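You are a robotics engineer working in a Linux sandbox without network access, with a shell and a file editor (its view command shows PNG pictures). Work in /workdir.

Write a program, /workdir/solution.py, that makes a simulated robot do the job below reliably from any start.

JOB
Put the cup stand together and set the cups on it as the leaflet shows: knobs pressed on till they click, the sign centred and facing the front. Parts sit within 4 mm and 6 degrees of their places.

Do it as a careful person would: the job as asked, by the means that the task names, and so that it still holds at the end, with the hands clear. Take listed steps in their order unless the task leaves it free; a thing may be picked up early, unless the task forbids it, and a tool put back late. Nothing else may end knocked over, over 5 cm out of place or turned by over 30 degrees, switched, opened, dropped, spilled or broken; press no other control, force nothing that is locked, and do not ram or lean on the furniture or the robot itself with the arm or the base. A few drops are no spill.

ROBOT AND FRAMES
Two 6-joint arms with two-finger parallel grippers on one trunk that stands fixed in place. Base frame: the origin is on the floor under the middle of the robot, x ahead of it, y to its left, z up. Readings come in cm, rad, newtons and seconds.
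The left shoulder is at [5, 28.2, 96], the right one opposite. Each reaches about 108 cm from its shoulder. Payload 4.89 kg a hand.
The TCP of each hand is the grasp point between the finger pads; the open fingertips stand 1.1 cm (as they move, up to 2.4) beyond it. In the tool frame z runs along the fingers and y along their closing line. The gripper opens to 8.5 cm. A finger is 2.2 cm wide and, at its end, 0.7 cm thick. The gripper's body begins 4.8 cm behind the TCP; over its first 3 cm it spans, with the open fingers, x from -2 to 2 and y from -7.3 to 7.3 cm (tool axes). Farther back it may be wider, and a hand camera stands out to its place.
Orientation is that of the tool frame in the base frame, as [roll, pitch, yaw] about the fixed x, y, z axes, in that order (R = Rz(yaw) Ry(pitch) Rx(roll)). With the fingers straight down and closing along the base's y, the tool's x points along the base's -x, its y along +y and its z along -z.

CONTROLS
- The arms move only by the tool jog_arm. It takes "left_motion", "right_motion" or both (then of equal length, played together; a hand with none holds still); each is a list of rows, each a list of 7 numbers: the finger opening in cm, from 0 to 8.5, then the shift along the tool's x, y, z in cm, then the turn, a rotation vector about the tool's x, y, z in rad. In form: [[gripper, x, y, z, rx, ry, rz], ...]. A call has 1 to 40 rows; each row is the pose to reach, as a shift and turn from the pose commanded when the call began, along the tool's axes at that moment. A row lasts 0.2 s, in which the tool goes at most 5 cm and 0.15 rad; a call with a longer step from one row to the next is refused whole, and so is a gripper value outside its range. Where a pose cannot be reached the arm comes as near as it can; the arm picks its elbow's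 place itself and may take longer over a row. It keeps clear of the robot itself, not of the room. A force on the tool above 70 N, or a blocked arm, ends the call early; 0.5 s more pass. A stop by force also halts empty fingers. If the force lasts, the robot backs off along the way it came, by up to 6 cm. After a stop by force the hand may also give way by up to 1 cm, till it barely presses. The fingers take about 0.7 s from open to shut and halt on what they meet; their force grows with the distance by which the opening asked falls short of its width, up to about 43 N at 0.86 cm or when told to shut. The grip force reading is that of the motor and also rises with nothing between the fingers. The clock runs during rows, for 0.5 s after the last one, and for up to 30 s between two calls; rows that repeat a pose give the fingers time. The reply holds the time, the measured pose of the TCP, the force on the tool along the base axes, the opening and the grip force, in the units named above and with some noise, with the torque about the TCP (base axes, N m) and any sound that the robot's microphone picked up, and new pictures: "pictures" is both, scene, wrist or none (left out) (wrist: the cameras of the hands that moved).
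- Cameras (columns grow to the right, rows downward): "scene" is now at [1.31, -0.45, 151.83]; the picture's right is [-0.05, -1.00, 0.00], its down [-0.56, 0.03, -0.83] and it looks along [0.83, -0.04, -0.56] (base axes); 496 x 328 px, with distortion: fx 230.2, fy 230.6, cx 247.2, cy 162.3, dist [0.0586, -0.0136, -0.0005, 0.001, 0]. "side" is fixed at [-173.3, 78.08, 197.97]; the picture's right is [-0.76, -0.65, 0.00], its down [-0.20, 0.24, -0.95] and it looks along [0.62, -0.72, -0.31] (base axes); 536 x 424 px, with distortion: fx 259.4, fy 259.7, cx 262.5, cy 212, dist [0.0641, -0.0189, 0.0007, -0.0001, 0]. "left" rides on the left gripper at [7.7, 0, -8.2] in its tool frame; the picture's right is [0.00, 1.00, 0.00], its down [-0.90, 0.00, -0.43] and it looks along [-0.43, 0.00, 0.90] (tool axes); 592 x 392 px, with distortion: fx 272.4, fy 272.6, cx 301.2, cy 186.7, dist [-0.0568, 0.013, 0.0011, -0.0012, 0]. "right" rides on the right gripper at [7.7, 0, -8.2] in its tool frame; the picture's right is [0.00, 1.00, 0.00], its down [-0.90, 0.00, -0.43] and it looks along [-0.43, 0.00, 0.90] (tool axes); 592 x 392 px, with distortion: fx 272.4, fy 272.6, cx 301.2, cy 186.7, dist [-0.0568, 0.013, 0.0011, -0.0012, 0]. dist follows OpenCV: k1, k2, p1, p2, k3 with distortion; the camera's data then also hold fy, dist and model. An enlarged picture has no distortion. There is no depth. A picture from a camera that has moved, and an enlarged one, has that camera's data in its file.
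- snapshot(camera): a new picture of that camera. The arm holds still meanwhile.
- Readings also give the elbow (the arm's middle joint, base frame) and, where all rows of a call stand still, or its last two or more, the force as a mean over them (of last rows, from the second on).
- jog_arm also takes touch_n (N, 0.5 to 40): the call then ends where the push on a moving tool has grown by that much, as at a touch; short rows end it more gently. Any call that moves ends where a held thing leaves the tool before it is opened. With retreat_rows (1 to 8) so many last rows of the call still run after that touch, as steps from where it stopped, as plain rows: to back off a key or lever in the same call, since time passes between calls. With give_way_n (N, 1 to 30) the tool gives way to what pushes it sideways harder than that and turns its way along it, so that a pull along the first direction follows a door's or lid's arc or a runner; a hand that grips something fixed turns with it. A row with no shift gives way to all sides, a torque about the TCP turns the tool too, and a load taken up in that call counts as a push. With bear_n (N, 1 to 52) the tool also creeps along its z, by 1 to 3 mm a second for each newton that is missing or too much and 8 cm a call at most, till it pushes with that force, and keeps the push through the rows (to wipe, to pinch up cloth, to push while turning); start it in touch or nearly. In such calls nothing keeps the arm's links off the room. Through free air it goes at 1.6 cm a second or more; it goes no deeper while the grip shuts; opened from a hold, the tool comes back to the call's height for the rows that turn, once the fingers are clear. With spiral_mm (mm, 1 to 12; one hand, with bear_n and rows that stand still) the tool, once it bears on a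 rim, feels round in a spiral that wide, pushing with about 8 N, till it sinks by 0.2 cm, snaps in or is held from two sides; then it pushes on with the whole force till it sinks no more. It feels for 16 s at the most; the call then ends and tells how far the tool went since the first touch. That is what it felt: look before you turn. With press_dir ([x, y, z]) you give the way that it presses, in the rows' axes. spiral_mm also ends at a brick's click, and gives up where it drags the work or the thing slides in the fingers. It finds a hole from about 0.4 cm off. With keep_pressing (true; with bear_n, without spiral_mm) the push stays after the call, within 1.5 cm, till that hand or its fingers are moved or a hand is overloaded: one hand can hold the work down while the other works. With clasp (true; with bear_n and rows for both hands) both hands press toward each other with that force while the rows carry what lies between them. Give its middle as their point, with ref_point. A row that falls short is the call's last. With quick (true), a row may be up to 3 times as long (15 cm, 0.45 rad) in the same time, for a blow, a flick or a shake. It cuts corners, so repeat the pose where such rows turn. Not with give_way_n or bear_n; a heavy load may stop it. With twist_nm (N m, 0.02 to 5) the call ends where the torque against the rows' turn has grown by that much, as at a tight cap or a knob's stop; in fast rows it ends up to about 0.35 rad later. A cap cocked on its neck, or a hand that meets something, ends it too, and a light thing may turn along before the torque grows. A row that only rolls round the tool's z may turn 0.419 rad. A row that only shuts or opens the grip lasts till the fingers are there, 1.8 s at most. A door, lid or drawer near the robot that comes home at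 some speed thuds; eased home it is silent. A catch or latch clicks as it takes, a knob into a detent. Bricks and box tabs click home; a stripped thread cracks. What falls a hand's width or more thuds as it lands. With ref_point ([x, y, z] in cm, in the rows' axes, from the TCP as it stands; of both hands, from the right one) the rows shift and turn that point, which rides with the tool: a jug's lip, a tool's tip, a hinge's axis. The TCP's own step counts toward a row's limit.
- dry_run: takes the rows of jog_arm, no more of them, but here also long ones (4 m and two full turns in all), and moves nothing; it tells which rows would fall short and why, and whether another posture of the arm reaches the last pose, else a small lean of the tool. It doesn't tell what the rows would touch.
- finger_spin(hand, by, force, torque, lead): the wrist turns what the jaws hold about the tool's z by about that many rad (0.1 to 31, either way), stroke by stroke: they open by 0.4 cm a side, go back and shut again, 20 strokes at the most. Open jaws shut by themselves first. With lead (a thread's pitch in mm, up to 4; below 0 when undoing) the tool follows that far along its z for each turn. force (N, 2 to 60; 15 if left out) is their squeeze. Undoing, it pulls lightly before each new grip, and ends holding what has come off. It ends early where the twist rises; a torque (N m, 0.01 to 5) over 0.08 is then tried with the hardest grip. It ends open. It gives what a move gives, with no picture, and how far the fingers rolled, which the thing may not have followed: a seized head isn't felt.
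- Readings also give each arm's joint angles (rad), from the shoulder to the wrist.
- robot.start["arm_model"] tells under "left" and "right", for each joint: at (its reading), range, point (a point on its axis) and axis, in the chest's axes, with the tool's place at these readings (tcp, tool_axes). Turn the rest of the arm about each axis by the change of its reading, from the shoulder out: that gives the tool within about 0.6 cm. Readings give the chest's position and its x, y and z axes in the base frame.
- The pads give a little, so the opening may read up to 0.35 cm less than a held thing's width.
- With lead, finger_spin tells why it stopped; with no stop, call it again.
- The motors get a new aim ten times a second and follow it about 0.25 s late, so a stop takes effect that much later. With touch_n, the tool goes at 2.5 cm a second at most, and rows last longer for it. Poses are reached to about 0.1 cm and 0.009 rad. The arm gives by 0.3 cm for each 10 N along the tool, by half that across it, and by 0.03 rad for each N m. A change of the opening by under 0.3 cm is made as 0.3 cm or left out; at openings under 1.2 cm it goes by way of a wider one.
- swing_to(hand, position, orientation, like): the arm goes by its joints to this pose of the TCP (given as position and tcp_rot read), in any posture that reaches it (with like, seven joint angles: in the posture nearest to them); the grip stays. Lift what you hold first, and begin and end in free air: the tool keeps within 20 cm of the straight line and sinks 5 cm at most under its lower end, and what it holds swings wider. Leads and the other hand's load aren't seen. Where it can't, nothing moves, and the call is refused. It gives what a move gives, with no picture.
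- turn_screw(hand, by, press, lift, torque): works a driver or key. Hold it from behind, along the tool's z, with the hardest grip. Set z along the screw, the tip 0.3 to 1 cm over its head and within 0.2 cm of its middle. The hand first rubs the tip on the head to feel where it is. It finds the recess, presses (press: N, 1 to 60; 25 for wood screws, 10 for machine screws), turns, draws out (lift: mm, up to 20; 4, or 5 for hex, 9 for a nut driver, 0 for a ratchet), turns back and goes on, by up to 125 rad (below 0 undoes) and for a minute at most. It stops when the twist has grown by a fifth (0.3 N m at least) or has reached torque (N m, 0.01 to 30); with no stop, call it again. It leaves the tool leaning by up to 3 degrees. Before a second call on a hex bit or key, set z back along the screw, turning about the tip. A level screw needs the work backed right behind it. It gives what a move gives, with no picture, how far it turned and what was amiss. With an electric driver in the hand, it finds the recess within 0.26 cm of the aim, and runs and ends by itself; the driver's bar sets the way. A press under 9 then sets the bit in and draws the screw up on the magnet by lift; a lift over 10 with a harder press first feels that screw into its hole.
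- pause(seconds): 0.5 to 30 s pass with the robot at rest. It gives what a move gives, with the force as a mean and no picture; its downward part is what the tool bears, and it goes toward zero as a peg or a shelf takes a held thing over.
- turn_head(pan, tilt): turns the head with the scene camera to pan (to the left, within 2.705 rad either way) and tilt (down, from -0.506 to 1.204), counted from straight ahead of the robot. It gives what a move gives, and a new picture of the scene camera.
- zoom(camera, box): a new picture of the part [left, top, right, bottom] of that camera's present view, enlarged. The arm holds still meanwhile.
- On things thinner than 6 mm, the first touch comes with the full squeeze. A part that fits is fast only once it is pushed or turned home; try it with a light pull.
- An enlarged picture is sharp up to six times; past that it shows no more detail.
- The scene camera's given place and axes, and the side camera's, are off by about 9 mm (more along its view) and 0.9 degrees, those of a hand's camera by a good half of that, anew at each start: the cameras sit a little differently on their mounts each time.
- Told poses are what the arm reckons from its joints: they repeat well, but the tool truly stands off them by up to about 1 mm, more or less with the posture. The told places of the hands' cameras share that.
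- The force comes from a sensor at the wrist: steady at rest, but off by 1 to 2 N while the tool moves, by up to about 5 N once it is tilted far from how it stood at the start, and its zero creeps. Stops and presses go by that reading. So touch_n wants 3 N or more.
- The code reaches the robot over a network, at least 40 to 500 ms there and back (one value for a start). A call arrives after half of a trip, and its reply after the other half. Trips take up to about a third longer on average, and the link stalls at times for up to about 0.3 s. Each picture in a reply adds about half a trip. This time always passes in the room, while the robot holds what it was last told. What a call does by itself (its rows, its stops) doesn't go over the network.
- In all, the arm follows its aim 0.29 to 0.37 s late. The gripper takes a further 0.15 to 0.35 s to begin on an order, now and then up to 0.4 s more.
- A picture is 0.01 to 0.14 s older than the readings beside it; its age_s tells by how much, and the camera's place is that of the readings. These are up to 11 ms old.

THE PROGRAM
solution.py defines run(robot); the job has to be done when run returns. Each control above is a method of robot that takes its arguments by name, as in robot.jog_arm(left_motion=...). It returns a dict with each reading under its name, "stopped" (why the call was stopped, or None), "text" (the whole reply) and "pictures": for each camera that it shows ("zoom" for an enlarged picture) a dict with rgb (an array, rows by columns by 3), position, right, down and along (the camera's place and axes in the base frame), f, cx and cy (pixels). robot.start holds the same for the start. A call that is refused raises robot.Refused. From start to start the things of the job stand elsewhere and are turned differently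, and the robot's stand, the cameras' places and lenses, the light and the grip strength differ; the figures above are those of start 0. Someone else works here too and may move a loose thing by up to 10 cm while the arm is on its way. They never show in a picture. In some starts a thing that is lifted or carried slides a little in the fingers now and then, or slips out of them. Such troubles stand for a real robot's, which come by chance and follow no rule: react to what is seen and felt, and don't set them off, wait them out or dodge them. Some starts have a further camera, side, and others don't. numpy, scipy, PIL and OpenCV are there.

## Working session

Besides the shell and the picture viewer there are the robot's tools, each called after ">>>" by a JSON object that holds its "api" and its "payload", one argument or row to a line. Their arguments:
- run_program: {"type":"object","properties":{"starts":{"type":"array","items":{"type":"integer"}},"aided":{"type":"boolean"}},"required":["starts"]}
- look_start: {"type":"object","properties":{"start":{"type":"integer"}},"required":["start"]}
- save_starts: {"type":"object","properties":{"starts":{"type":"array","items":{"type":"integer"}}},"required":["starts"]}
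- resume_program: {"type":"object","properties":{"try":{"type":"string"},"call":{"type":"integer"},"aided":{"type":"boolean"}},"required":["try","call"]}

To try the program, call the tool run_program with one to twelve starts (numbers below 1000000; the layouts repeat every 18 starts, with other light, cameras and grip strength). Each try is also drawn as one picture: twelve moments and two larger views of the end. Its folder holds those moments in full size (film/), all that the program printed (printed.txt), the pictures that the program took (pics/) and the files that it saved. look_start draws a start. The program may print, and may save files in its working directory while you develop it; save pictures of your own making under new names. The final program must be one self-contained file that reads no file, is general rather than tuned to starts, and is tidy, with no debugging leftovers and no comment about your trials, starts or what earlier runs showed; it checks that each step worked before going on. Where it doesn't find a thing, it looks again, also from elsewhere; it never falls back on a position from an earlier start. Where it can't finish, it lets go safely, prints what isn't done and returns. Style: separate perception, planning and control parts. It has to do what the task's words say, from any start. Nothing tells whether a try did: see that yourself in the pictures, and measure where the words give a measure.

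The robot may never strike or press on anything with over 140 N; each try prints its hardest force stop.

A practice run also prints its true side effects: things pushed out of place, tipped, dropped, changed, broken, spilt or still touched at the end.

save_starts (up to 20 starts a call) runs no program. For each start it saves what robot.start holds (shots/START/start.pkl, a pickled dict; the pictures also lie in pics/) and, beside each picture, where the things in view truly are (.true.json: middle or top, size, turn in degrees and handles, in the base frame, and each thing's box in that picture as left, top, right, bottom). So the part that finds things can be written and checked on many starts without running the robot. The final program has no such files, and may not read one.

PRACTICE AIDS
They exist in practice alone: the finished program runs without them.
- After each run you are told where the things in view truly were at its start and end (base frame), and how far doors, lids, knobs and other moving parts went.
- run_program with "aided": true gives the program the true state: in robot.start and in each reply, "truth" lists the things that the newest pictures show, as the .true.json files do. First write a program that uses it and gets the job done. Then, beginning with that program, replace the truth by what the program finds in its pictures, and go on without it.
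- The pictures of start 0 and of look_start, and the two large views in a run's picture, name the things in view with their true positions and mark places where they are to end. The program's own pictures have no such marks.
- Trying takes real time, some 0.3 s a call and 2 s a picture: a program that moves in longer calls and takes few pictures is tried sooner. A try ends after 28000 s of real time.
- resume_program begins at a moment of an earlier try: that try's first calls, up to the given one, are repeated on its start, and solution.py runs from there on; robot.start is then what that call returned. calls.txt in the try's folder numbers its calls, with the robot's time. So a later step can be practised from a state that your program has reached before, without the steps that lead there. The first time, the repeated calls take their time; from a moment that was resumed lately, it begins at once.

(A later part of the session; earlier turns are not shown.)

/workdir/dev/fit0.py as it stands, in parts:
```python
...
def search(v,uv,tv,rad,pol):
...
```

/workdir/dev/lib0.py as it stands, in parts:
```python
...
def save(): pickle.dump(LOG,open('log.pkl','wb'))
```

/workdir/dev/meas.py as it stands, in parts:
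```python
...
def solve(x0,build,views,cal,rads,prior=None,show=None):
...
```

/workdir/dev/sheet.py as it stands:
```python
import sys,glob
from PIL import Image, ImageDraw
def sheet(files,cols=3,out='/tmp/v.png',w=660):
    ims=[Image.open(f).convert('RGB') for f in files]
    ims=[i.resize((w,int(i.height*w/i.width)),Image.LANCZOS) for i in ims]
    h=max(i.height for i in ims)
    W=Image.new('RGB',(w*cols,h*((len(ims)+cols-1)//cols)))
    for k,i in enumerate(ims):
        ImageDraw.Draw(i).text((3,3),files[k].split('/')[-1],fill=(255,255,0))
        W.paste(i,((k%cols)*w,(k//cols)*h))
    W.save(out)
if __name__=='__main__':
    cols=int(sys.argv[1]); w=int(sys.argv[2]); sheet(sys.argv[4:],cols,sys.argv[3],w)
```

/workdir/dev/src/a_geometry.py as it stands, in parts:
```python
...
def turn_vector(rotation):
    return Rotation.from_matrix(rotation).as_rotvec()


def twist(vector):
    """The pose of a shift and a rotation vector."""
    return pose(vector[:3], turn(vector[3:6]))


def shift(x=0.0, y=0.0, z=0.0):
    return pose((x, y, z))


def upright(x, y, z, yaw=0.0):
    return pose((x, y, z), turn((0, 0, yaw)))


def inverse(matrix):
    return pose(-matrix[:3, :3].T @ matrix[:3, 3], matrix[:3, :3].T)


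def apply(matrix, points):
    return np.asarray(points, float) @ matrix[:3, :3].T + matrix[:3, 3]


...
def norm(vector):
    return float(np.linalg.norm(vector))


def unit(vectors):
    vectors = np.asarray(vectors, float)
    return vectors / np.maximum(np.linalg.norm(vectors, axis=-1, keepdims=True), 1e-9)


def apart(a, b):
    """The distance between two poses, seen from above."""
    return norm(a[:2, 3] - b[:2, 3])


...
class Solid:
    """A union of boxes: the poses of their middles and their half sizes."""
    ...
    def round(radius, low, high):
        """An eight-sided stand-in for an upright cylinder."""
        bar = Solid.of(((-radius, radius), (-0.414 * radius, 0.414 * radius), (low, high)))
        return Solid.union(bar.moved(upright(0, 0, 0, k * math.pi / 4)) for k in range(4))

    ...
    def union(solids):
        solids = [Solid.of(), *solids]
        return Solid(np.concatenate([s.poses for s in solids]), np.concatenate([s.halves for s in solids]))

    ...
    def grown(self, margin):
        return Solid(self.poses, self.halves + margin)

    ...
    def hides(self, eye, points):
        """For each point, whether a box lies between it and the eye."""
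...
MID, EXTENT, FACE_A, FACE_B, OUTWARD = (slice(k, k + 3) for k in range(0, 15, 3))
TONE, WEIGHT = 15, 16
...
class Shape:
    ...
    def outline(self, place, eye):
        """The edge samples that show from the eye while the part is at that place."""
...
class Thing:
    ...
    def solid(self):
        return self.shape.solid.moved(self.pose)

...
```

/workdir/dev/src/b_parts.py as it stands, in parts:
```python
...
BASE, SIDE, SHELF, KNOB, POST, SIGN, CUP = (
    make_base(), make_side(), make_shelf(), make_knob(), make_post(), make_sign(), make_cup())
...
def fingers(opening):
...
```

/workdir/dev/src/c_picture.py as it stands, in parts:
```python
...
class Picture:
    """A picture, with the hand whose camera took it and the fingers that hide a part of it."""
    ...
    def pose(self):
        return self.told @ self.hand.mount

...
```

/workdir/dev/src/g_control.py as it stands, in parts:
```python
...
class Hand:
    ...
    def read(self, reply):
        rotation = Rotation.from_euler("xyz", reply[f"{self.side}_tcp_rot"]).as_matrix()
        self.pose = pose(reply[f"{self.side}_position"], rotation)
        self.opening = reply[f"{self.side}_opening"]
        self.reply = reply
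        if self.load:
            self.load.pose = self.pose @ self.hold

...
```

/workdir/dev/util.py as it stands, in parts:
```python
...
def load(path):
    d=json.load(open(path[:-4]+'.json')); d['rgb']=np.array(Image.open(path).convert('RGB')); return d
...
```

>>> {"api": "run_program", "payload": {
  "starts": [100,101,102,103,104,105,106,107,108],
  "aided": true
}}

```text
start 100: the program ran to its end; ended at 59 s after 28 calls; force stops 0; side effects: none; picture: runs/010_start100/film.png
truly, at the start (base frame, cm): cup stand base middle [90.5, -7.8, 74.0], turned -98.0 degrees; stepped side middle [92.3, -27.4, 80.6], turned -90.0 degrees; sign post middle [79.3, -27.4, 83.0], turned -90.0 degrees; stepped side middle [92.3, -33.0, 80.6], turned -90.0 degrees; sign post middle [79.3, -33.0, 83.0], turned -90.0 degrees; stand shelf middle [84.4, 12.4, 73.6], turned 3.0 degrees; green sipping cup middle [77.6, -39.9, 74.6], turned -171.0 degrees; green sipping cup middle [89.0, -50.6, 74.6], turned 158.0 degrees; stand shelf middle [85.2, 23.2, 73.6], turned -1.0 degrees; white sipping cup middle [87.9, -41.5, 74.6], turned -171.0 degrees; white sipping cup middle [106.4, -44.0, 74.6], turned 172.0 degrees; stand shelf middle [80.9, 31.5, 73.6], turned 5.0 degrees; red sipping cup middle [97.3, -42.1, 74.6], turned 160.0 degrees; red sipping cup middle [81.6, -51.1, 74.6], turned -176.0 degrees; cup sign middle [69.4, -37.2, 76.3], turned -85.0 degrees; black knob middle [68.7, -5.4, 74.0], turned -121.0 degrees
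truly, at the end (base frame, cm): cup stand base middle [90.5, -7.8, 74.0], turned -98.0 degrees; stepped side middle [92.3, -27.4, 80.6], turned -90.0 degrees; sign post middle [79.3, -27.4, 83.0], turned -90.0 degrees; stepped side middle [92.3, -33.0, 80.6], turned -90.0 degrees; sign post middle [79.3, -33.0, 83.0], turned -90.0 degrees; stand shelf middle [84.4, 12.4, 73.6], turned 3.0 degrees; green sipping cup middle [77.6, -39.9, 74.6], turned -171.0 degrees; green sipping cup middle [89.0, -50.6, 74.6], turned 158.0 degrees; stand shelf middle [85.2, 23.2, 73.6], turned -1.0 degrees; white sipping cup middle [87.9, -41.5, 74.6], turned -171.0 degrees; white sipping cup middle [106.4, -44.0, 74.6], turned 172.0 degrees; stand shelf middle [80.9, 31.5, 73.6], turned 5.0 degrees; red sipping cup middle [97.3, -42.1, 74.6], turned 160.0 degrees; red sipping cup middle [81.6, -51.1, 74.6], turned -176.0 degrees; cup sign middle [69.4, -37.2, 76.3], turned -85.0 degrees; black knob middle [68.7, -5.4, 74.0], turned -121.0 degrees

start 101: the program ran to its end; ended at 62 s after 28 calls; force stops 0; side effects: none; picture: runs/010_start101/film.png
truly, at the start (base frame, cm): cup stand base middle [83.4, -1.7, 74.0], turned -94.0 degrees; stepped side middle [85.8, -21.4, 80.6], turned -89.0 degrees; sign post middle [72.8, -21.6, 83.0], turned -89.0 degrees; stepped side middle [85.9, -27.0, 80.6], turned -89.0 degrees; sign post middle [72.9, -27.2, 83.0], turned -89.0 degrees; stand shelf middle [79.3, 18.1, 73.6], turned -1.0 degrees; green sipping cup middle [73.6, -34.4, 74.6], turned -169.0 degrees; green sipping cup middle [83.6, -43.5, 74.6], turned -74.0 degrees; stand shelf middle [77.5, 26.1, 73.6], turned 3.0 degrees; white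 sipping cup middle [81.1, -35.0, 74.6], turned -172.0 degrees; white sipping cup middle [101.3, -32.9, 74.6], turned -157.0 degrees; stand shelf middle [87.0, 38.8, 73.6], turned -8.0 degrees; red sipping cup middle [92.8, -35.8, 74.6], turned 151.0 degrees; red sipping cup middle [73.6, -44.4, 74.6], turned 50.0 degrees; cup sign middle [65.0, -35.2, 76.3], turned -95.0 degrees; black knob middle [64.2, 11.0, 74.0], turned -95.0 degrees
truly, at the end (base frame, cm): cup stand base middle [83.4, -1.7, 74.0], turned -94.0 degrees; stepped side middle [85.8, -21.4, 80.6], turned -89.0 degrees; sign post middle [72.8, -21.6, 83.0], turned -89.0 degrees; stepped side middle [85.9, -27.0, 80.6], turned -89.0 degrees; sign post middle [72.9, -27.2, 83.0], turned -89.0 degrees; stand shelf middle [79.3, 18.1, 73.6], turned -1.0 degrees; green sipping cup middle [73.6, -34.4, 74.6], turned -169.0 degrees; green sipping cup middle [83.6, -43.5, 74.6], turned -74.0 degrees; stand shelf middle [77.5, 26.1, 73.6], turned 3.0 degrees; white sipping cup middle [81.1, -35.0, 74.6], turned -172.0 degrees; white sipping cup middle [101.3, -32.9, 74.6], turned -157.0 degrees; stand shelf middle [87.0, 38.8, 73.6], turned -8.0 degrees; red sipping cup middle [92.8, -35.8, 74.6], turned 151.0 degrees; red sipping cup middle [73.6, -44.4, 74.6], turned 50.0 degrees; cup sign middle [65.0, -35.2, 76.3], turned -95.0 degrees; black knob middle [64.2, 11.0, 74.0], turned -95.0 degrees

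start 102: the program ran to its end; ended at 52 s after 28 calls; force stops 0; side effects: none; picture: runs/010_start102/film.png
truly, at the start (base frame, cm): cup stand base middle [86.0, -12.8, 74.0], turned -84.0 degrees; stepped side middle [87.3, -32.4, 80.6], turned -90.0 degrees; sign post middle [74.3, -32.4, 83.0], turned -90.0 degrees; stepped side middle [87.3, -38.0, 80.6], turned -90.0 degrees; sign post middle [74.3, -38.0, 83.0], turned -90.0 degrees; stand shelf middle [79.8, 7.0, 73.6], turned 0.0 degrees; green sipping cup middle [74.3, -44.9, 74.6], turned 174.0 degrees; green sipping cup middle [84.6, -55.9, 74.6], turned -172.0 degrees; stand shelf middle [78.3, 15.9, 73.6], turned -2.0 degrees; white sipping cup middle [83.1, -47.9, 74.6], turned -179.0 degrees; white sipping cup middle [96.6, -55.5, 74.6], turned -154.0 degrees; stand shelf middle [82.2, 28.4, 73.6], turned 1.0 degrees; red sipping cup middle [97.6, -45.8, 74.6], turned -175.0 degrees; red sipping cup middle [75.8, -54.0, 74.6], turned -180.0 degrees; cup sign middle [66.3, -43.0, 76.3], turned -97.0 degrees; black knob middle [66.9, -0.9, 74.0], turned 31.0 degrees
truly, at the end (base frame, cm): cup stand base middle [86.0, -12.8, 74.0], turned -84.0 degrees; stepped side middle [87.3, -32.4, 80.6], turned -90.0 degrees; sign post middle [74.3, -32.4, 83.0], turned -90.0 degrees; stepped side middle [87.3, -38.0, 80.6], turned -90.0 degrees; sign post middle [74.3, -38.0, 83.0], turned -90.0 degrees; stand shelf middle [79.8, 7.0, 73.6], turned 0.0 degrees; green sipping cup middle [74.3, -44.9, 74.6], turned 174.0 degrees; green sipping cup middle [84.6, -55.9, 74.6], turned -172.0 degrees; stand shelf middle [78.3, 15.9, 73.6], turned -2.0 degrees; white sipping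 cup middle [83.1, -47.9, 74.6], turned -179.0 degrees; white sipping cup middle [96.6, -55.5, 74.6], turned -154.0 degrees; stand shelf middle [82.2, 28.4, 73.6], turned 1.0 degrees; red sipping cup middle [97.6, -45.8, 74.6], turned -175.0 degrees; red sipping cup middle [75.8, -54.0, 74.6], turned -180.0 degrees; cup sign middle [66.3, -43.0, 76.3], turned -97.0 degrees; black knob middle [66.9, -0.9, 74.0], turned 31.0 degrees

start 103: the program ran to its end; ended at 60 s after 28 calls; force stops 0; side effects: none; picture: runs/010_start103/film.png
truly, at the start (base frame, cm): cup stand base middle [89.9, -0.3, 74.0], turned -4.0 degrees; stepped side middle [92.3, -22.1, 80.6], turned -89.0 degrees; sign post middle [79.3, -22.2, 83.0], turned -89.0 degrees; stepped side middle [92.3, -27.7, 80.6], turned -89.0 degrees; sign post middle [79.3, -27.8, 83.0], turned -89.0 degrees; stand shelf middle [86.4, 20.8, 73.6], turned -2.0 degrees; green sipping cup middle [80.3, -35.8, 74.6], turned -156.0 degrees; green sipping cup middle [88.9, -43.5, 74.6], turned -111.0 degrees; stand shelf middle [80.7, 28.7, 73.6], turned 0.0 degrees; white sipping cup middle [89.5, -36.1, 74.6], turned -177.0 degrees; white sipping cup middle [108.7, -38.7, 74.6], turned 157.0 degrees; stand shelf middle [81.2, 39.9, 73.6], turned -4.0 degrees; red sipping cup middle [97.0, -36.4, 74.6], turned -157.0 degrees; red sipping cup middle [78.6, -46.2, 74.6], turned 172.0 degrees; cup sign middle [70.9, -35.8, 76.3], turned -93.0 degrees; black knob middle [72.5, 15.0, 74.0], turned -77.0 degrees
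truly, at the end (base frame, cm): cup stand base middle [89.9, -0.3, 74.0], turned -4.0 degrees; stepped side middle [92.3, -22.1, 80.6], turned -89.0 degrees; sign post middle [79.3, -22.2, 83.0], turned -89.0 degrees; stepped side middle [92.3, -27.7, 80.6], turned -89.0 degrees; sign post middle [79.3, -27.8, 83.0], turned -89.0 degrees; stand shelf middle [86.4, 20.8, 73.6], turned -2.0 degrees; green sipping cup middle [80.3, -35.8, 74.6], turned -156.0 degrees; green sipping cup middle [88.9, -43.5, 74.6], turned -111.0 degrees; stand shelf middle [80.7, 28.7, 73.6], turned 0.0 degrees; white sipping cup middle [89.5, -36.1, 74.6], turned -177.0 degrees; white sipping cup middle [108.7, -38.7, 74.6], turned 157.0 degrees; stand shelf middle [81.2, 39.9, 73.6], turned -4.0 degrees; red sipping cup middle [97.0, -36.4, 74.6], turned -157.0 degrees; red sipping cup middle [78.6, -46.2, 74.6], turned 172.0 degrees; cup sign middle [70.9, -35.8, 76.3], turned -93.0 degrees; black knob middle [72.5, 15.0, 74.0], turned -77.0 degrees

start 104: the program ran to its end; ended at 62 s after 28 calls; force stops 0; side effects: none; picture: runs/010_start104/film.png
truly, at the start (base frame, cm): cup stand base middle [94.7, 2.1, 74.0], turned -86.0 degrees; stepped side middle [93.8, -17.2, 80.6], turned -93.0 degrees; sign post middle [80.8, -16.6, 83.0], turned -93.0 degrees; stepped side middle [93.5, -22.8, 80.6], turned -93.0 degrees; sign post middle [80.5, -22.2, 83.0], turned -93.0 degrees; stand shelf middle [83.1, 21.9, 73.6], turned -3.0 degrees; green sipping cup middle [77.1, -29.8, 74.6], turned 177.0 degrees; green sipping cup middle [86.5, -39.2, 74.6], turned 163.0 degrees; stand shelf middle [85.2, 31.6, 73.6], turned 1.0 degrees; white sipping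 cup middle [88.6, -31.4, 74.6], turned 179.0 degrees; white sipping cup middle [97.1, -40.4, 74.6], turned -166.0 degrees; stand shelf middle [92.5, 42.3, 73.6], turned -13.0 degrees; red sipping cup middle [97.5, -30.6, 74.6], turned -171.0 degrees; red sipping cup middle [77.6, -39.5, 74.6], turned 161.0 degrees; cup sign middle [70.6, -30.9, 76.3], turned -88.0 degrees; black knob middle [79.1, 6.0, 74.0], turned -90.0 degrees
truly, at the end (base frame, cm): cup stand base middle [94.7, 2.1, 74.0], turned -86.0 degrees; stepped side middle [93.8, -17.2, 80.6], turned -93.0 degrees; sign post middle [80.8, -16.6, 83.0], turned -93.0 degrees; stepped side middle [93.5, -22.8, 80.6], turned -93.0 degrees; sign post middle [80.5, -22.2, 83.0], turned -93.0 degrees; stand shelf middle [83.1, 21.9, 73.6], turned -3.0 degrees; green sipping cup middle [77.1, -29.8, 74.6], turned 177.0 degrees; green sipping cup middle [86.5, -39.2, 74.6], turned 163.0 degrees; stand shelf middle [85.2, 31.6, 73.6], turned 1.0 degrees; white sipping cup middle [88.6, -31.4, 74.6], turned 179.0 degrees; white sipping cup middle [97.1, -40.4, 74.6], turned -166.0 degrees; stand shelf middle [92.5, 42.3, 73.6], turned -13.0 degrees; red sipping cup middle [97.5, -30.6, 74.6], turned -171.0 degrees; red sipping cup middle [77.6, -39.5, 74.6], turned 161.0 degrees; cup sign middle [70.6, -30.9, 76.3], turned -88.0 degrees; black knob middle [79.1, 6.0, 74.0], turned -90.0 degrees

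start 105: the program ran to its end; ended at 53 s after 28 calls; force stops 0; side effects: none; picture: runs/010_start105/film.png
truly, at the start (base frame, cm): cup stand base middle [85.6, -8.8, 74.0], turned -91.0 degrees; stepped side middle [91.6, -27.0, 80.6], turned -88.0 degrees; sign post middle [78.6, -27.4, 83.0], turned -88.0 degrees; stepped side middle [91.8, -32.6, 80.6], turned -88.0 degrees; sign post middle [78.8, -33.0, 83.0], turned -88.0 degrees; stand shelf middle [77.8, 11.8, 73.6], turned 178.0 degrees; green sipping cup middle [75.4, -40.6, 74.6], turned -172.0 degrees; green sipping cup middle [84.5, -51.0, 74.6], turned 179.0 degrees; stand shelf middle [78.4, 21.1, 73.6], turned 1.0 degrees; white sipping cup middle [84.2, -41.7, 74.6], turned -162.0 degrees; white sipping cup middle [101.8, -40.7, 74.6], turned -178.0 degrees; stand shelf middle [95.2, 34.4, 73.6], turned 1.0 degrees; red sipping cup middle [93.7, -45.1, 74.6], turned 166.0 degrees; red sipping cup middle [75.4, -48.7, 74.6], turned -136.0 degrees; cup sign middle [65.7, -38.3, 76.3], turned -91.0 degrees; black knob middle [63.6, -0.7, 74.0], turned -54.0 degrees
truly, at the end (base frame, cm): cup stand base middle [85.6, -8.8, 74.0], turned -91.0 degrees; stepped side middle [91.6, -27.0, 80.6], turned -88.0 degrees; sign post middle [78.6, -27.4, 83.0], turned -88.0 degrees; stepped side middle [91.8, -32.6, 80.6], turned -88.0 degrees; sign post middle [78.8, -33.0, 83.0], turned -88.0 degrees; stand shelf middle [77.8, 11.8, 73.6], turned 178.0 degrees; green sipping cup middle [75.4, -40.6, 74.6], turned -172.0 degrees; green sipping cup middle [84.5, -51.0, 74.6], turned 179.0 degrees; stand shelf middle [78.4, 21.1, 73.6], turned 1.0 degrees; white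 sipping cup middle [84.2, -41.7, 74.6], turned -162.0 degrees; white sipping cup middle [101.8, -40.7, 74.6], turned -178.0 degrees; stand shelf middle [95.2, 34.4, 73.6], turned 1.0 degrees; red sipping cup middle [93.7, -45.1, 74.6], turned 166.0 degrees; red sipping cup middle [75.4, -48.7, 74.6], turned -136.0 degrees; cup sign middle [65.7, -38.3, 76.3], turned -91.0 degrees; black knob middle [63.6, -0.7, 74.0], turned -54.0 degrees

start 106: the program ran to its end; ended at 53 s after 28 calls; force stops 0; side effects: none; picture: runs/010_start106/film.png
truly, at the start (base frame, cm): cup stand base middle [93.2, -7.9, 74.0], turned -79.0 degrees; stepped side middle [92.3, -27.4, 80.6], turned -90.0 degrees; sign post middle [79.3, -27.4, 83.0], turned -90.0 degrees; stepped side middle [92.3, -33.0, 80.6], turned -90.0 degrees; sign post middle [79.3, -33.0, 83.0], turned -90.0 degrees; stand shelf middle [86.3, 12.8, 73.6], turned -2.0 degrees; green sipping cup middle [80.4, -40.5, 74.6], turned -152.0 degrees; green sipping cup middle [88.4, -49.6, 74.6], turned 168.0 degrees; stand shelf middle [86.6, 20.9, 73.6], turned 2.0 degrees; white sipping cup middle [88.1, -39.6, 74.6], turned -174.0 degrees; white sipping cup middle [108.9, -44.3, 74.6], turned -150.0 degrees; stand shelf middle [84.8, 31.5, 73.6], turned 12.0 degrees; red sipping cup middle [96.1, -43.4, 74.6], turned 174.0 degrees; red sipping cup middle [80.8, -49.1, 74.6], turned 171.0 degrees; cup sign middle [70.8, -40.2, 76.3], turned -99.0 degrees; black knob middle [67.7, 5.0, 74.0], turned -85.0 degrees
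truly, at the end (base frame, cm): cup stand base middle [93.2, -7.9, 74.0], turned -79.0 degrees; stepped side middle [92.3, -27.4, 80.6], turned -90.0 degrees; sign post middle [79.3, -27.4, 83.0], turned -90.0 degrees; stepped side middle [92.3, -33.0, 80.6], turned -90.0 degrees; sign post middle [79.3, -33.0, 83.0], turned -90.0 degrees; stand shelf middle [86.3, 12.8, 73.6], turned -2.0 degrees; green sipping cup middle [80.4, -40.5, 74.6], turned -152.0 degrees; green sipping cup middle [88.4, -49.6, 74.6], turned 168.0 degrees; stand shelf middle [86.6, 20.9, 73.6], turned 2.0 degrees; white sipping cup middle [88.1, -39.6, 74.6], turned -174.0 degrees; white sipping cup middle [108.9, -44.3, 74.6], turned -150.0 degrees; stand shelf middle [84.8, 31.5, 73.6], turned 12.0 degrees; red sipping cup middle [96.1, -43.4, 74.6], turned 174.0 degrees; red sipping cup middle [80.8, -49.1, 74.6], turned 171.0 degrees; cup sign middle [70.8, -40.2, 76.3], turned -99.0 degrees; black knob middle [67.7, 5.0, 74.0], turned -85.0 degrees

start 107: the program ran to its end; ended at 64 s after 28 calls; force stops 0; side effects: none; picture: runs/010_start107/film.png
truly, at the start (base frame, cm): cup stand base middle [85.4, -2.3, 74.0], turned -84.0 degrees; stepped side middle [86.4, -22.2, 80.6], turned -89.0 degrees; sign post middle [73.4, -22.3, 83.0], turned -89.0 degrees; stepped side middle [86.4, -27.8, 80.6], turned -89.0 degrees; sign post middle [73.4, -27.9, 83.0], turned -89.0 degrees; stand shelf middle [79.8, 17.0, 73.6], turned 0.0 degrees; green sipping cup middle [74.4, -36.6, 74.6], turned 173.0 degrees; green sipping cup middle [84.5, -43.1, 74.6], turned 175.0 degrees; stand shelf middle [83.5, 26.8, 73.6], turned -1.0 degrees; white sipping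 cup middle [82.9, -36.2, 74.6], turned 176.0 degrees; white sipping cup middle [98.6, -45.2, 74.6], turned 177.0 degrees; stand shelf middle [83.8, 37.6, 73.6], turned -4.0 degrees; red sipping cup middle [96.2, -36.0, 74.6], turned 142.0 degrees; red sipping cup middle [72.8, -44.0, 74.6], turned -173.0 degrees; cup sign middle [65.2, -35.7, 76.3], turned -92.0 degrees; black knob middle [67.7, 9.2, 74.0], turned -103.0 degrees
truly, at the end (base frame, cm): cup stand base middle [85.4, -2.3, 74.0], turned -84.0 degrees; stepped side middle [86.4, -22.2, 80.6], turned -89.0 degrees; sign post middle [73.4, -22.3, 83.0], turned -89.0 degrees; stepped side middle [86.4, -27.8, 80.6], turned -89.0 degrees; sign post middle [73.4, -27.9, 83.0], turned -89.0 degrees; stand shelf middle [79.8, 17.0, 73.6], turned 0.0 degrees; green sipping cup middle [74.4, -36.6, 74.6], turned 173.0 degrees; green sipping cup middle [84.5, -43.1, 74.6], turned 175.0 degrees; stand shelf middle [83.5, 26.8, 73.6], turned -1.0 degrees; white sipping cup middle [82.9, -36.2, 74.6], turned 176.0 degrees; white sipping cup middle [98.6, -45.2, 74.6], turned 177.0 degrees; stand shelf middle [83.8, 37.6, 73.6], turned -4.0 degrees; red sipping cup middle [96.2, -36.0, 74.6], turned 142.0 degrees; red sipping cup middle [72.8, -44.0, 74.6], turned -173.0 degrees; cup sign middle [65.2, -35.7, 76.3], turned -92.0 degrees; black knob middle [67.7, 9.2, 74.0], turned -103.0 degrees

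start 108: the program ran to its end; ended at 51 s after 28 calls; force stops 0; side effects: none; picture: runs/010_start108/film.png
truly, at the start (base frame, cm): cup stand base middle [84.8, -2.9, 74.0], turned -96.0 degrees; stepped side middle [87.8, -22.4, 80.6], turned -86.0 degrees; sign post middle [74.8, -23.3, 83.0], turned -86.0 degrees; stepped side middle [88.2, -28.0, 80.6], turned -86.0 degrees; sign post middle [75.3, -28.9, 83.0], turned -86.0 degrees; stand shelf middle [77.2, 17.2, 73.6], turned -1.0 degrees; green sipping cup middle [72.4, -36.8, 74.6], turned -6.0 degrees; green sipping cup middle [84.0, -46.9, 74.6], turned -179.0 degrees; stand shelf middle [81.9, 27.3, 73.6], turned -4.0 degrees; white sipping cup middle [82.4, -36.5, 74.6], turned -169.0 degrees; white sipping cup middle [100.6, -43.1, 74.6], turned -2.0 degrees; stand shelf middle [75.7, 37.9, 73.6], turned -10.0 degrees; red sipping cup middle [92.7, -36.1, 74.6], turned -179.0 degrees; red sipping cup middle [75.5, -45.8, 74.6], turned 163.0 degrees; cup sign middle [64.4, -35.0, 76.3], turned -85.0 degrees; black knob middle [63.3, 6.9, 74.0], turned -104.0 degrees
truly, at the end (base frame, cm): cup stand base middle [84.8, -2.9, 74.0], turned -96.0 degrees; stepped side middle [87.8, -22.4, 80.6], turned -86.0 degrees; sign post middle [74.8, -23.3, 83.0], turned -86.0 degrees; stepped side middle [88.2, -28.0, 80.6], turned -86.0 degrees; sign post middle [75.3, -28.9, 83.0], turned -86.0 degrees; stand shelf middle [77.2, 17.2, 73.6], turned -1.0 degrees; green sipping cup middle [72.4, -36.8, 74.6], turned -6.0 degrees; green sipping cup middle [84.0, -46.9, 74.6], turned -179.0 degrees; stand shelf middle [81.9, 27.3, 73.6], turned -4.0 degrees; white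 sipping cup middle [82.4, -36.5, 74.6], turned -169.0 degrees; white sipping cup middle [100.6, -43.1, 74.6], turned -2.0 degrees; stand shelf middle [75.7, 37.9, 73.6], turned -10.0 degrees; red sipping cup middle [92.7, -36.1, 74.6], turned -179.0 degrees; red sipping cup middle [75.5, -45.8, 74.6], turned 163.0 degrees; cup sign middle [64.4, -35.0, 76.3], turned -85.0 degrees; black knob middle [63.3, 6.9, 74.0], turned -104.0 degrees
```

```bash
cd /workdir && ls runs/010_start104/pics/*.png | tr '\n' ' '; python3 dev/sheet.py 3 640 /tmp/s.png $(ls runs/010_start104/pics/*.png | grep -v 000_)
```

```text
runs/010_start104/pics/000_left.png runs/010_start104/pics/000_right.png runs/010_start104/pics/000_scene.png runs/010_start104/pics/000_side.png runs/010_start104/pics/003_left.png runs/010_start104/pics/007_right.png runs/010_start104/pics/010_left.png runs/010_start104/pics/012_zoom.png runs/010_start104/pics/015_zoom.png runs/010_start104/pics/018_zoom.png runs/010_start104/pics/021_zoom.png runs/010_start104/pics/025_right.png runs/010_start104/pics/027_zoom.png runs/010_start104/pics/030_zoom.png runs/010_start104/pics/033_zoom.png runs/010_start104/pics/036_zoom.png 
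```

View /tmp/s.png

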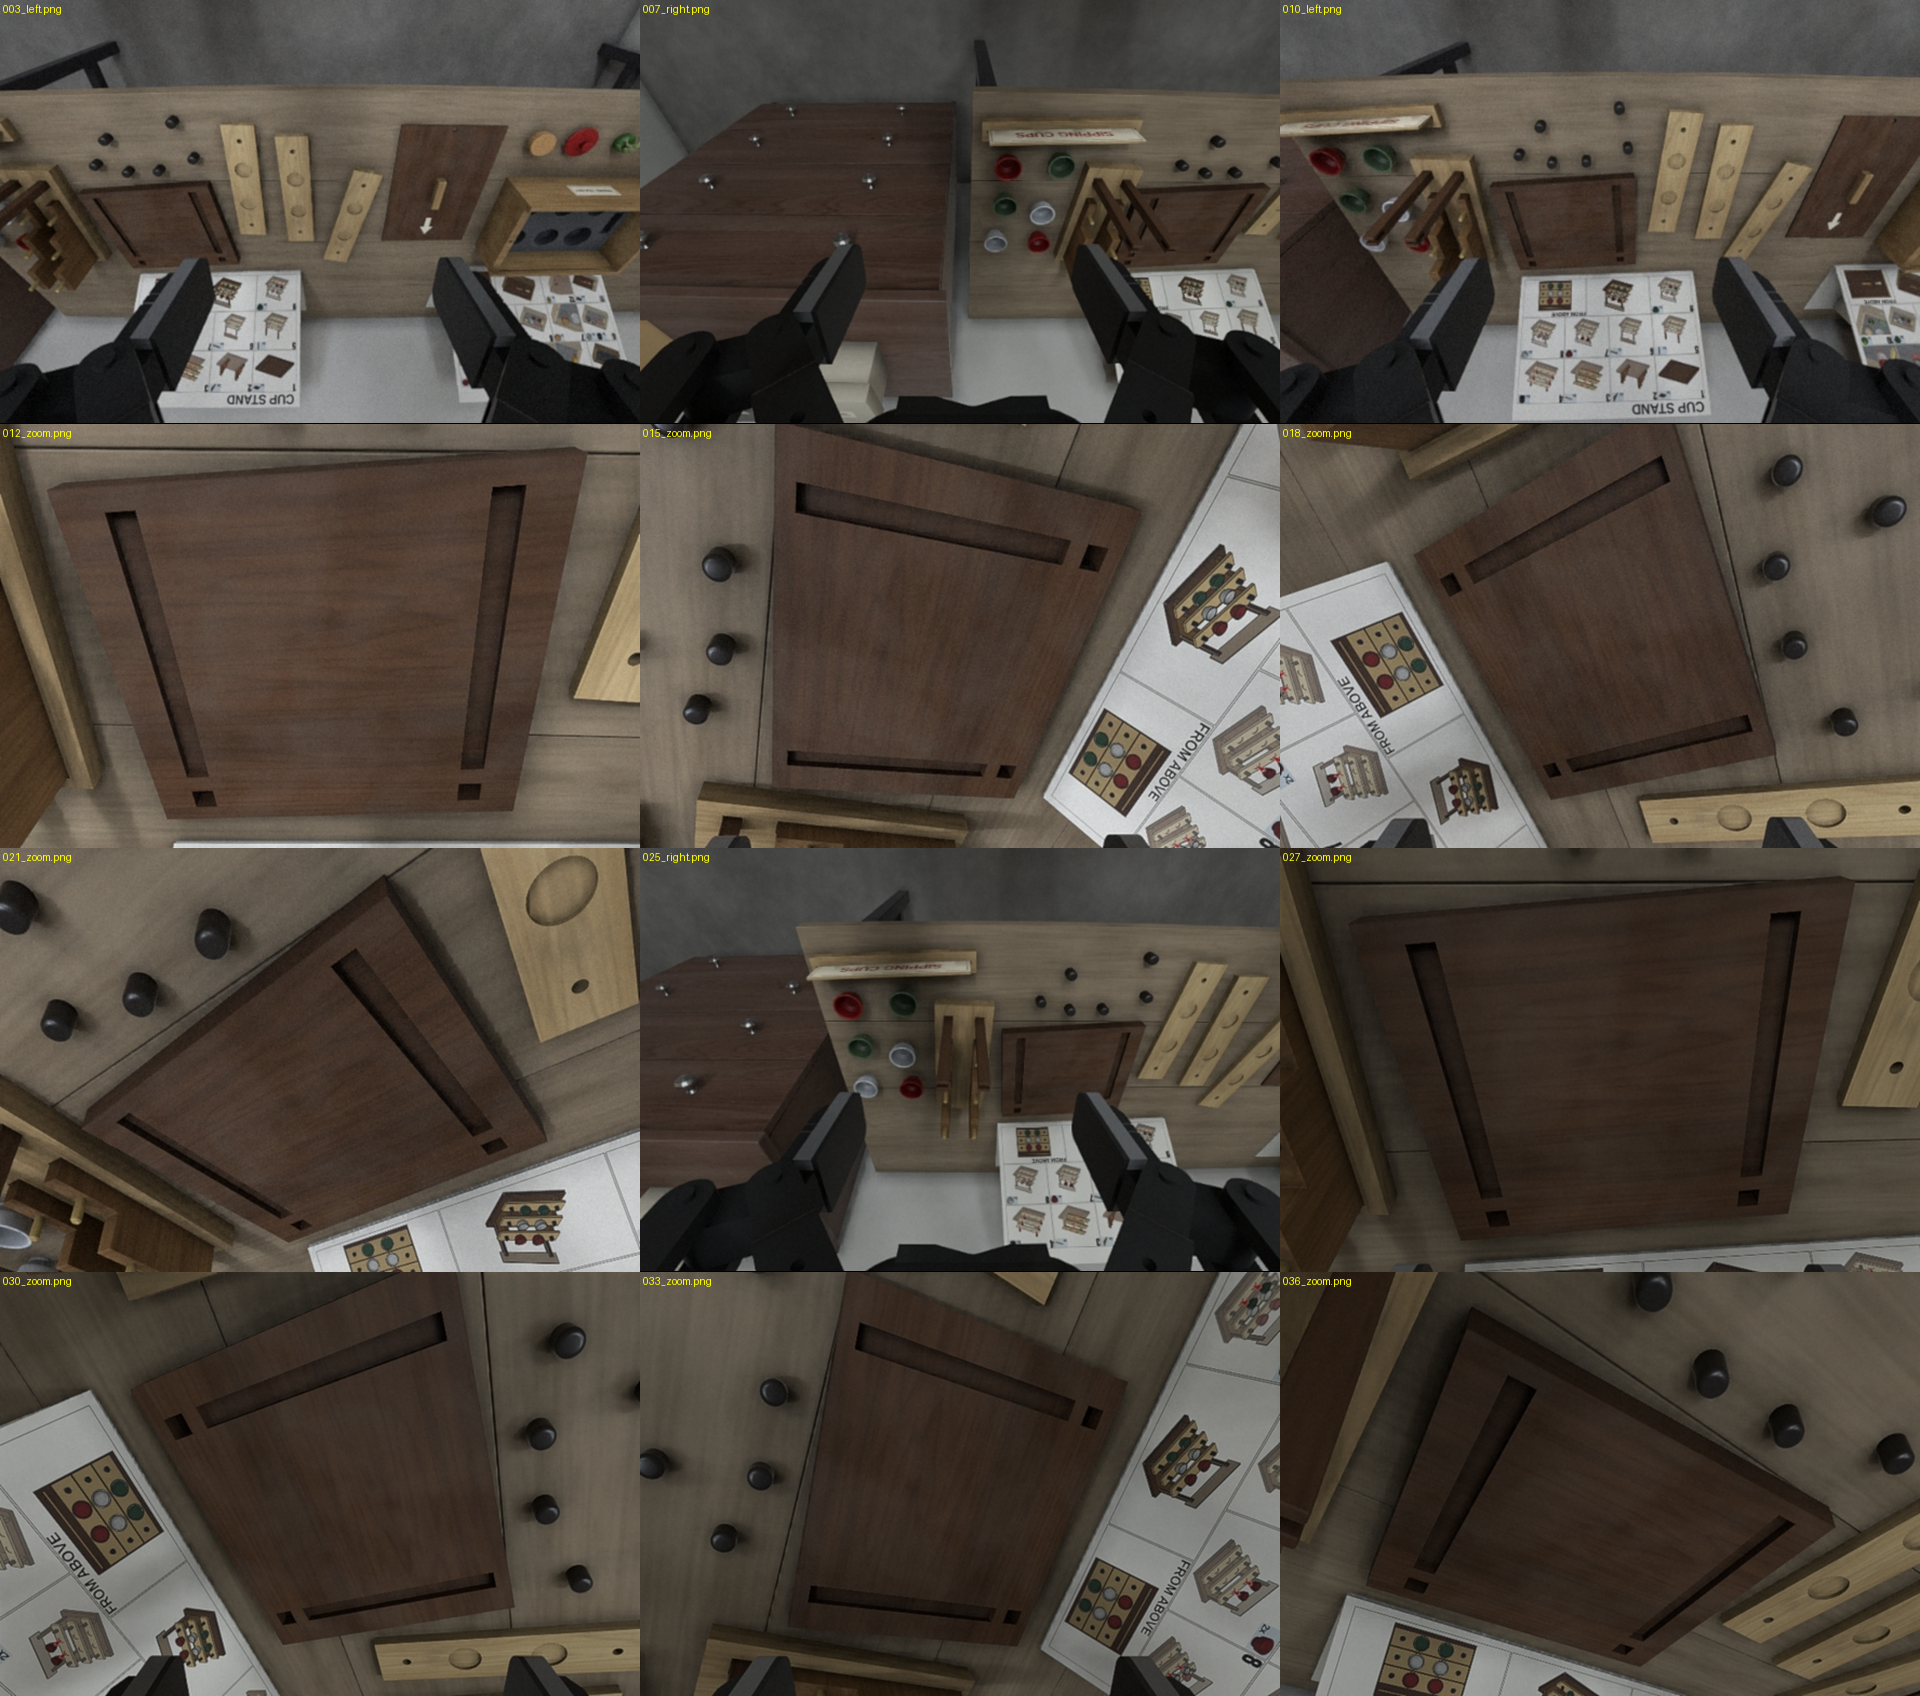

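```bash
cd /workdir && cat > dev/src/d1_fit.py <<'E'


# ---- Measuring: a part's edges are laid over the edges in the pictures ----

ON_TABLE = (2, 2, 0, 0, 0, 0.3)
FREE = (1, 1, 1, 0.2, 0.2, 0.2)
FAINTEST_EDGE = 2.0


@dataclass
class Fit:
    """How the things had to move, what share of their edges was found, and how many there were to see."""
    motion: np.ndarray
    support: float
    seen: float
    mount: np.ndarray

    @property
    def good(self):
        return self.support > 0.55 and self.seen >= 6


class Profiles:
    """The edges that a picture has near each edge sample, along a line across it."""

    def __init__(self, picture, camera, rows, slack):
        pixels = picture.pixels(rows[:, MID], camera)
        scale = picture.data["f"] / np.linalg.norm(rows[:, MID] - camera[:3, 3], axis=1)
        along = picture.pixels(rows[:, MID] + rows[:, EXTENT], camera) - pixels
        keep = (pixels > 4).all(1) & (pixels < picture.size - 5).all(1) & (np.linalg.norm(along, axis=1) > 0.3)
        self.picture, self.rows, self.pixels, self.scale = picture, rows[keep], pixels[keep], scale[keep]
        if not keep.any():
            return
        along = along[keep]
        self.normals = unit(along[:, ::-1] * (1, -1))
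        outward = picture.pixels(self.rows[:, MID] + 0.05 * self.rows[:, OUTWARD], camera) - self.pixels
        self.normals *= np.where((self.normals * outward).sum(1) < 0, -1, 1)[:, None]
        reach = math.ceil(np.clip(slack * np.median(self.scale), 4, 60))
        offsets = np.arange(-reach - 1.5, reach + 1.6, 0.5)
        grid = (self.pixels[:, None, None] + offsets[:, None, None] * self.normals[:, None, None]
                + np.linspace(-1, 1, 7)[:, None] * along[:, None, None]).astype(np.float32)
        colours = cv2.remap(picture.smooth, grid.reshape(len(grid), -1, 2), None, cv2.INTER_CUBIC,
                            borderMode=cv2.BORDER_REPLICATE).reshape(len(grid), len(offsets), 7, 3).mean(2)
        change = (colours[:, 4:] - colours[:, :-4]) / 2
        strength = np.linalg.norm(change, axis=2) * (self.rows[:, TONE, None] * change.sum(2) >= 0)
        before, here, after = strength[:, :-2], strength[:, 1:-1], strength[:, 2:]
        self.strength = here * ((here > before) & (here >= after) & (here > FAINTEST_EDGE))
        self.offsets = offsets[3:-3] + 0.25 * (before - after) / np.minimum(before - 2 * here + after, -1e-6)

    def nearest(self, expected, width):
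        """For each sample, the offset of the strongest edge near the expected one, and the trust in it."""
        score = np.sqrt(self.strength) * np.exp(-0.5 * ((self.offsets - expected[:, None]) / width[:, None]) ** 2)
        pick = np.arange(len(score)), score.argmax(1)
        return self.offsets[pick], np.minimum(self.strength[pick] / 6, 1) * (score[pick] > 0.05)


def fit(things, pictures, spread, slack, others=(), pivot=None, mount_spread=(0,) * 6):
    """Moves the things as one body until their edges lie on those in the pictures.

    The spread tells how far they may be off along and about the pivot's axes, the slack how far to search.
    With a mount spread, the place of the camera on the hand is fitted as well.
    """
    pivot = things[0].pose if pivot is None else pivot
    spread = np.array([*spread, *mount_spread], float)
    free = np.nonzero(spread)[0]
    values = np.zeros(12)

    def motion(values):
        return pivot @ twist(values) @ inverse(pivot)

    def across(profiles, values, since):
        points = apply(motion(values) @ inverse(motion(since)), profiles.rows[:, MID])
        pixels = profiles.picture.pixels(points, profiles.picture.pose @ twist(values[6:]))
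        return ((pixels - profiles.pixels) * profiles.normals).sum(1)

    for reach in (slack, slack / 2, slack / 4, 0.1, 0.1):
        moved = [Thing(thing.shape, motion(values) @ thing.pose) for thing in things]
        views = []
        for picture in pictures:
            camera = picture.pose @ twist(values[6:])
            rows = visible_edges(moved, others, picture, camera[:3, 3])
            views += [Profiles(picture, camera, rows, 1.3 * reach)] if len(rows) else []
        views = [view for view in views if len(view.rows)]
        if not views:
            return Fit(np.eye(4), 0.0, 0.0, np.eye(4))
        slopes = [np.array([across(view, values + 1e-4 * np.eye(12)[k], values) / 1e-4 for k in free])
                  .reshape(len(free), len(view.rows)).T for view in views]
        weight = np.concatenate([view.rows[:, WEIGHT] for view in views])
        scale = np.concatenate([view.scale for view in views])
        slope, step = np.vstack(slopes), np.zeros(len(free))
        for share in (0.7, 0.55, 0.45, 0.35, 0.3):
            found, trust = np.hstack([view.nearest(rows @ step, np.maximum(share * reach * view.scale, 1.5))
                                      for view, rows in zip(views, slopes)])
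            width = np.maximum(share * reach * scale * 0.7, 0.6)
            pull = weight * trust / (1 + ((found - slope @ step) / width) ** 2) / np.maximum(0.03 * scale, 0.6) ** 2
            step = np.linalg.solve(slope.T @ (slope * pull[:, None]) + np.diag(spread[free] ** -2.0),
                                   slope.T @ (pull * found) - values[free] / spread[free] ** 2)
        values[free] += step
    close = np.abs(found - slope @ step) < np.maximum(0.06 * scale, 1.2)
    support = (weight * close * np.minimum(1.5 * trust, 1)).sum() / weight.sum()
    return Fit(motion(values), float(support), float(weight.sum()), twist(values[6:]))


def visible_edges(things, others, picture, eye):
    """The edge samples of the things that neither another thing nor a finger hides."""
    visible = []
    for thing in things:
        rows = thing.shape.outline(thing.pose, eye)
        screens = [picture.screen] + [t.shape.screen.moved(t.pose) for t in things if t is not thing]
        screens += [t.solid().grown(0.05) for t in others]
        visible.append(rows[~Solid.union(screens).hides(eye, rows[:, MID])])
    return np.vstack(visible)
E
cat > dev/off.py <<'E'
"""offline helpers"""
import sys, glob, pickle, time, types
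from PIL import Image
SRC=''.join(open(f).read() for f in sorted(glob.glob('/workdir/dev/src/*.py')))
exec(compile(SRC,'/tmp/all.py','exec')); open('/tmp/all.py','w').write(SRC)
np.set_printoptions(precision=2,suppress=True,linewidth=200)
def load_log(path):
    D=pickle.load(open(path,'rb')); hands={s:types.SimpleNamespace(side=s,mount=np.eye(4)) for s in('left','right')}
    pics=[]
    for d in D['log']:
        p=Picture(d['data'],hands[d['side']],fingers(d['opening']).grown(.3).moved(d['pose'])); p.tag=d['tag']; p.tool=d['pose']; pics.append(p)
    return D['truth'],hands,pics
def true_things(truth,z=73):
    out=[]
    for t in truth:
        for key,sh in (('stand base',BASE),('stepped',SIDE),('post',POST),('shelf',SHELF),('sipping cup',CUP),('cup sign',SIGN),('black knob',KNOB)):
            if key in t['name']:
                out.append(Thing(sh,upright(*t['centre'][:2],t['foot_top_z'][0],math.radians(t['yaw'])),t['name'].split()[0] if sh is CUP else ''))
    return out
def overlay(p,things,others=(),k=1.5):
    im=(255*np.clip(p.rgb*(110/p.rgb.mean())/255,0,1)**.8).astype(np.uint8); im=cv2.resize(im,None,fx=k,fy=k,interpolation=cv2.INTER_CUBIC)
    if things:
        r=visible_edges(things,others,p,p.pose[:3,3])
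        for u in p.pixels(r[:,MID]) if len(r) else []: cv2.circle(im,tuple(np.round(((u+.5)*k-.5)*16).astype(int)),20,(0,255,0),-1,cv2.LINE_AA,4)
    return im
def sheet(ims,cols,path='/tmp/s.png',w=None):
    w=w or ims[0].shape[1]; h=int(ims[0].shape[0]*w/ims[0].shape[1])
    ims=[cv2.resize(i,(w,h),interpolation=cv2.INTER_AREA) for i in ims]
    while len(ims)%cols: ims.append(ims[0]*0)
    Image.fromarray(np.vstack([np.hstack(ims[i:i+cols]) for i in range(0,len(ims),cols)])).save(path)
def six(T): return np.r_[T[:3,3],np.degrees(turn_vector(T[:3,:3]))]
E
cat > dev/t_cal.py <<'E'
exec(open('/workdir/dev/off.py').read())
cal={}
for path in sorted(glob.glob('/workdir/runs/010*/log.pkl')):
    truth,hands,pics=load_log(path)
    b0=[t for t in true_things(truth) if t.shape is BASE][0]
    for side,h in hands.items():
        t0=time.time()
        b=Thing(BASE,shift(.5,-.4,.5)@b0.pose); V=[p for p in pics if p.tag=='base' and p.hand is h]
        for k in range(2):
            f=fit([b],V,(2,2,2,0,0,.2),(1.5,.5)[k],mount_spread=(.6,.6,.6,.015,.015,.015))
            b.pose=f.motion@b.pose; h.mount=h.mount@f.mount
        each=[fit([b],[p],ON_TABLE,.3) for p in V]
        print(path[-11:-8],side[0],six(inverse(b0.pose)@b.pose)[[0,1,2,5]],six(h.mount),round(f.support,2),np.array([apart(e.motion@b.pose,b.pose) for e in each]),round(time.time()-t0,1))
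    cal[path]={s:h.mount for s,h in hands.items()}
pickle.dump(cal,open('/tmp/cal.pkl','wb'))
E
python3 dev/t_cal.py
```

```text
100 l [-0.04 -0.02  0.01 -0.35] [-0.11 -0.07  0.45  0.3  -0.3   0.23] 0.99 [0.   0.02 0.   0.01] 0.5
100 r [-0.05 -0.03 -0.   -0.15] [ 0.16 -0.22  0.97  0.05 -0.77  0.23] 0.98 [0.   0.   0.   0.01] 0.5
101 l [-0.15 -0.06  1.56 -5.97] [ 1.38  1.47 -1.06  0.2  -3.15  4.59] 0.82 [0.01 0.02 0.07 0.04] 0.5
101 r [-0.05 -0.02  0.08  0.23] [0.64 0.04 0.03 0.15 0.8  0.14] 1.0 [0.01 0.   0.   0.01] 0.5
102 l [-0.04  0.   -0.1  -0.21] [-0.28 -0.17 -0.01  0.36 -0.3   0.12] 0.97 [0.01 0.01 0.03 0.01] 0.5
102 r [0.77 0.65 0.17 4.67] [-2.07  0.46 -0.56  0.02  3.19 -3.81] 0.62 [0.   0.01 0.1  0.02] 0.5
103 l [-0.01  0.16 -0.07 -0.25] [ 0.32 -0.48 -0.41 -0.44 -0.39 -0.18] 0.94 [0.02 0.09 0.05 0.  ] 0.5
103 r [-0.08  0.06  0.04 -0.01] [-0.2  -0.19  0.39  0.07 -0.05 -0.2 ] 0.99 [0.01 0.01 0.01 0.02] 0.5
104 l [0.01 0.09 0.02 0.14] [-0.07  0.23  0.59  0.23  0.56  0.1 ] 0.96 [0.01 0.02 0.01 0.  ] 0.5
104 r [ 0.05 -0.14  0.04  0.11] [-0.23  0.65 -0.25  0.65  0.26 -0.02] 0.96 [0.   0.01 0.   0.01] 0.5
105 l [-0.2  -0.4   2.08 -6.28] [ 1.88  1.56 -1.37 -0.12 -3.93  4.48] 0.76 [0.02 0.08 0.03 0.12] 0.5
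105 r [-0.09 -0.    0.04  0.46] [ 0.11 -0.1   0.21  0.35 -0.22  0.09] 0.97 [0.01 0.02 0.   0.02] 0.5
106 l [-0.13  0.02 -0.14  0.06] [ 0.24 -0.52  0.89 -0.21 -0.2   1.04] 0.99 [0.   0.01 0.01 0.01] 0.5
106 r [ 0.01 -0.06  0.    0.53] [ 0.35  0.31 -0.23  0.36 -0.21  0.06] 0.98 [0.01 0.01 0.01 0.01] 0.5
107 l [-0.08  0.04  0.02 -0.12] [-0.04 -0.22  0.04  0.17  0.25  0.53] 0.98 [0.01 0.01 0.01 0.  ] 0.5
107 r [ 0.12 -0.06  2.05  5.82] [-1.45  1.55 -1.1   0.46  2.98 -4.68] 0.83 [0.01 0.01 0.03 0.08] 0.5
108 l [-0.04  0.06  0.02  0.42] [-0.28  0.4   0.13  0.05 -0.14 -0.01] 0.97 [0.02 0.02 0.04 0.01] 0.5
108 r [ 0.02  0.07 -0.05  0.32] [ 0.32 -0.28 -0.22  0.14 -0.   -0.18] 1.0 [0.01 0.01 0.01 0.01] 0.5
```

```bash
cd /workdir && python3 - <<'E'
s=open('dev/src/d1_fit.py').read()
s=s.replace("pull = weight * trust / (1 + ((found - slope @ step) / width) ** 2) / np.maximum(0.03 * scale, 0.6) ** 2","pull = weight * trust / (width ** 2 + (found - slope @ step) ** 2) / 4")
open('dev/src/d1_fit.py','w').write(s)
s=open('dev/t_cal.py').read()
s=s.replace("p.tag=='base' and ","")
open('dev/t_cal.py','w').write(s)
E
python3 dev/t_cal.py
```

```text
100 l [-0.04 -0.03  0.02  0.03] [-0.18 -0.12  0.44  0.22 -0.13 -0.09] 0.99 [0.03 0.03 0.01 0.02 0.   0.02] 0.7
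100 r [-0.05 -0.04  0.02 -0.16] [ 0.07 -0.28  0.94 -0.06 -0.64  0.31] 0.97 [0.05 0.05 0.   0.01 0.01 0.01] 0.7
101 l [-0.13  0.03  0.01  0.05] [-0.    0.51  0.21 -0.    0.19 -0.46] 0.97 [0.05 0.06 0.01 0.   0.   0.01] 0.7
101 r [-0.05 -0.02  0.09 -0.11] [ 0.76 -0.    0.03  0.08  0.57  0.39] 0.98 [0.03 0.07 0.02 0.01 0.   0.02] 0.7
102 l [-0.04  0.   -0.1   0.05] [-0.33 -0.19 -0.    0.33 -0.18 -0.11] 0.97 [0.02 0.01 0.01 0.01 0.03 0.02] 0.7
102 r [ 0.65  0.5  -1.47  0.23] [-1.07 -0.34  0.84  0.06  1.01  0.1 ] 0.7 [0.05 0.14 0.19 0.04 0.11 0.12] 0.7
103 l [-0.01  0.16 -0.07 -0.14] [ 0.27 -0.5  -0.41 -0.46 -0.29 -0.25] 0.96 [0.02 0.06 0.02 0.08 0.05 0.01] 0.7
103 r [-0.08  0.05  0.07 -0.2 ] [-0.18 -0.24  0.36 -0.03 -0.11 -0.03] 0.98 [0.03 0.14 0.   0.02 0.01 0.02] 0.7
104 l [0.01 0.08 0.05 0.12] [0.02 0.18 0.55 0.12 0.45 0.07] 0.96 [0.03 0.04 0.01 0.01 0.01 0.01] 0.7
104 r [ 0.05 -0.14  0.04 -0.04] [-0.1   0.62 -0.25  0.61  0.06  0.01] 0.93 [0.1  0.13 0.01 0.01 0.   0.02] 0.7
105 l [-0.01 -0.12  0.02  0.12] [ 0.05  0.13  0.32 -0.6   0.02 -0.58] 0.94 [0.04 0.06 0.01 0.   0.01 0.  ] 0.7
105 r [-0.09 -0.01  0.05  0.07] [ 0.24 -0.16  0.2   0.26 -0.47  0.39] 0.97 [0.03 0.04 0.02 0.01 0.   0.03] 0.8
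106 l [-0.13  0.02 -0.14  0.37] [ 0.15 -0.57  0.89 -0.27 -0.01  0.79] 0.99 [0.01 0.04 0.01 0.01 0.01 0.03] 0.8
106 r [ 0.01 -0.06  0.02  0.2 ] [ 0.46  0.24 -0.24  0.25 -0.41  0.31] 0.97 [0.03 0.08 0.02 0.01 0.01 0.01] 0.7
107 l [-0.08  0.05  0.02  0.05] [-0.06 -0.26  0.04  0.12  0.31  0.38] 0.97 [0.03 0.05 0.   0.01 0.01 0.01] 0.7
107 r [ 0.12  0.01  0.05 -0.22] [-0.23  0.21  0.52  0.07 -0.11  0.53] 0.98 [0.03 0.01 0.01 0.02 0.   0.02] 0.7
108 l [-0.04  0.06  0.03  0.6 ] [-0.3   0.37  0.11 -0.   -0.07 -0.16] 0.97 [0.03 0.06 0.02 0.02 0.05 0.01] 0.7
108 r [ 0.02  0.06 -0.02  0.49] [ 0.18 -0.34 -0.25  0.04  0.22 -0.25] 0.97 [0.02 0.14 0.01 0.01 0.   0.02] 0.7
```

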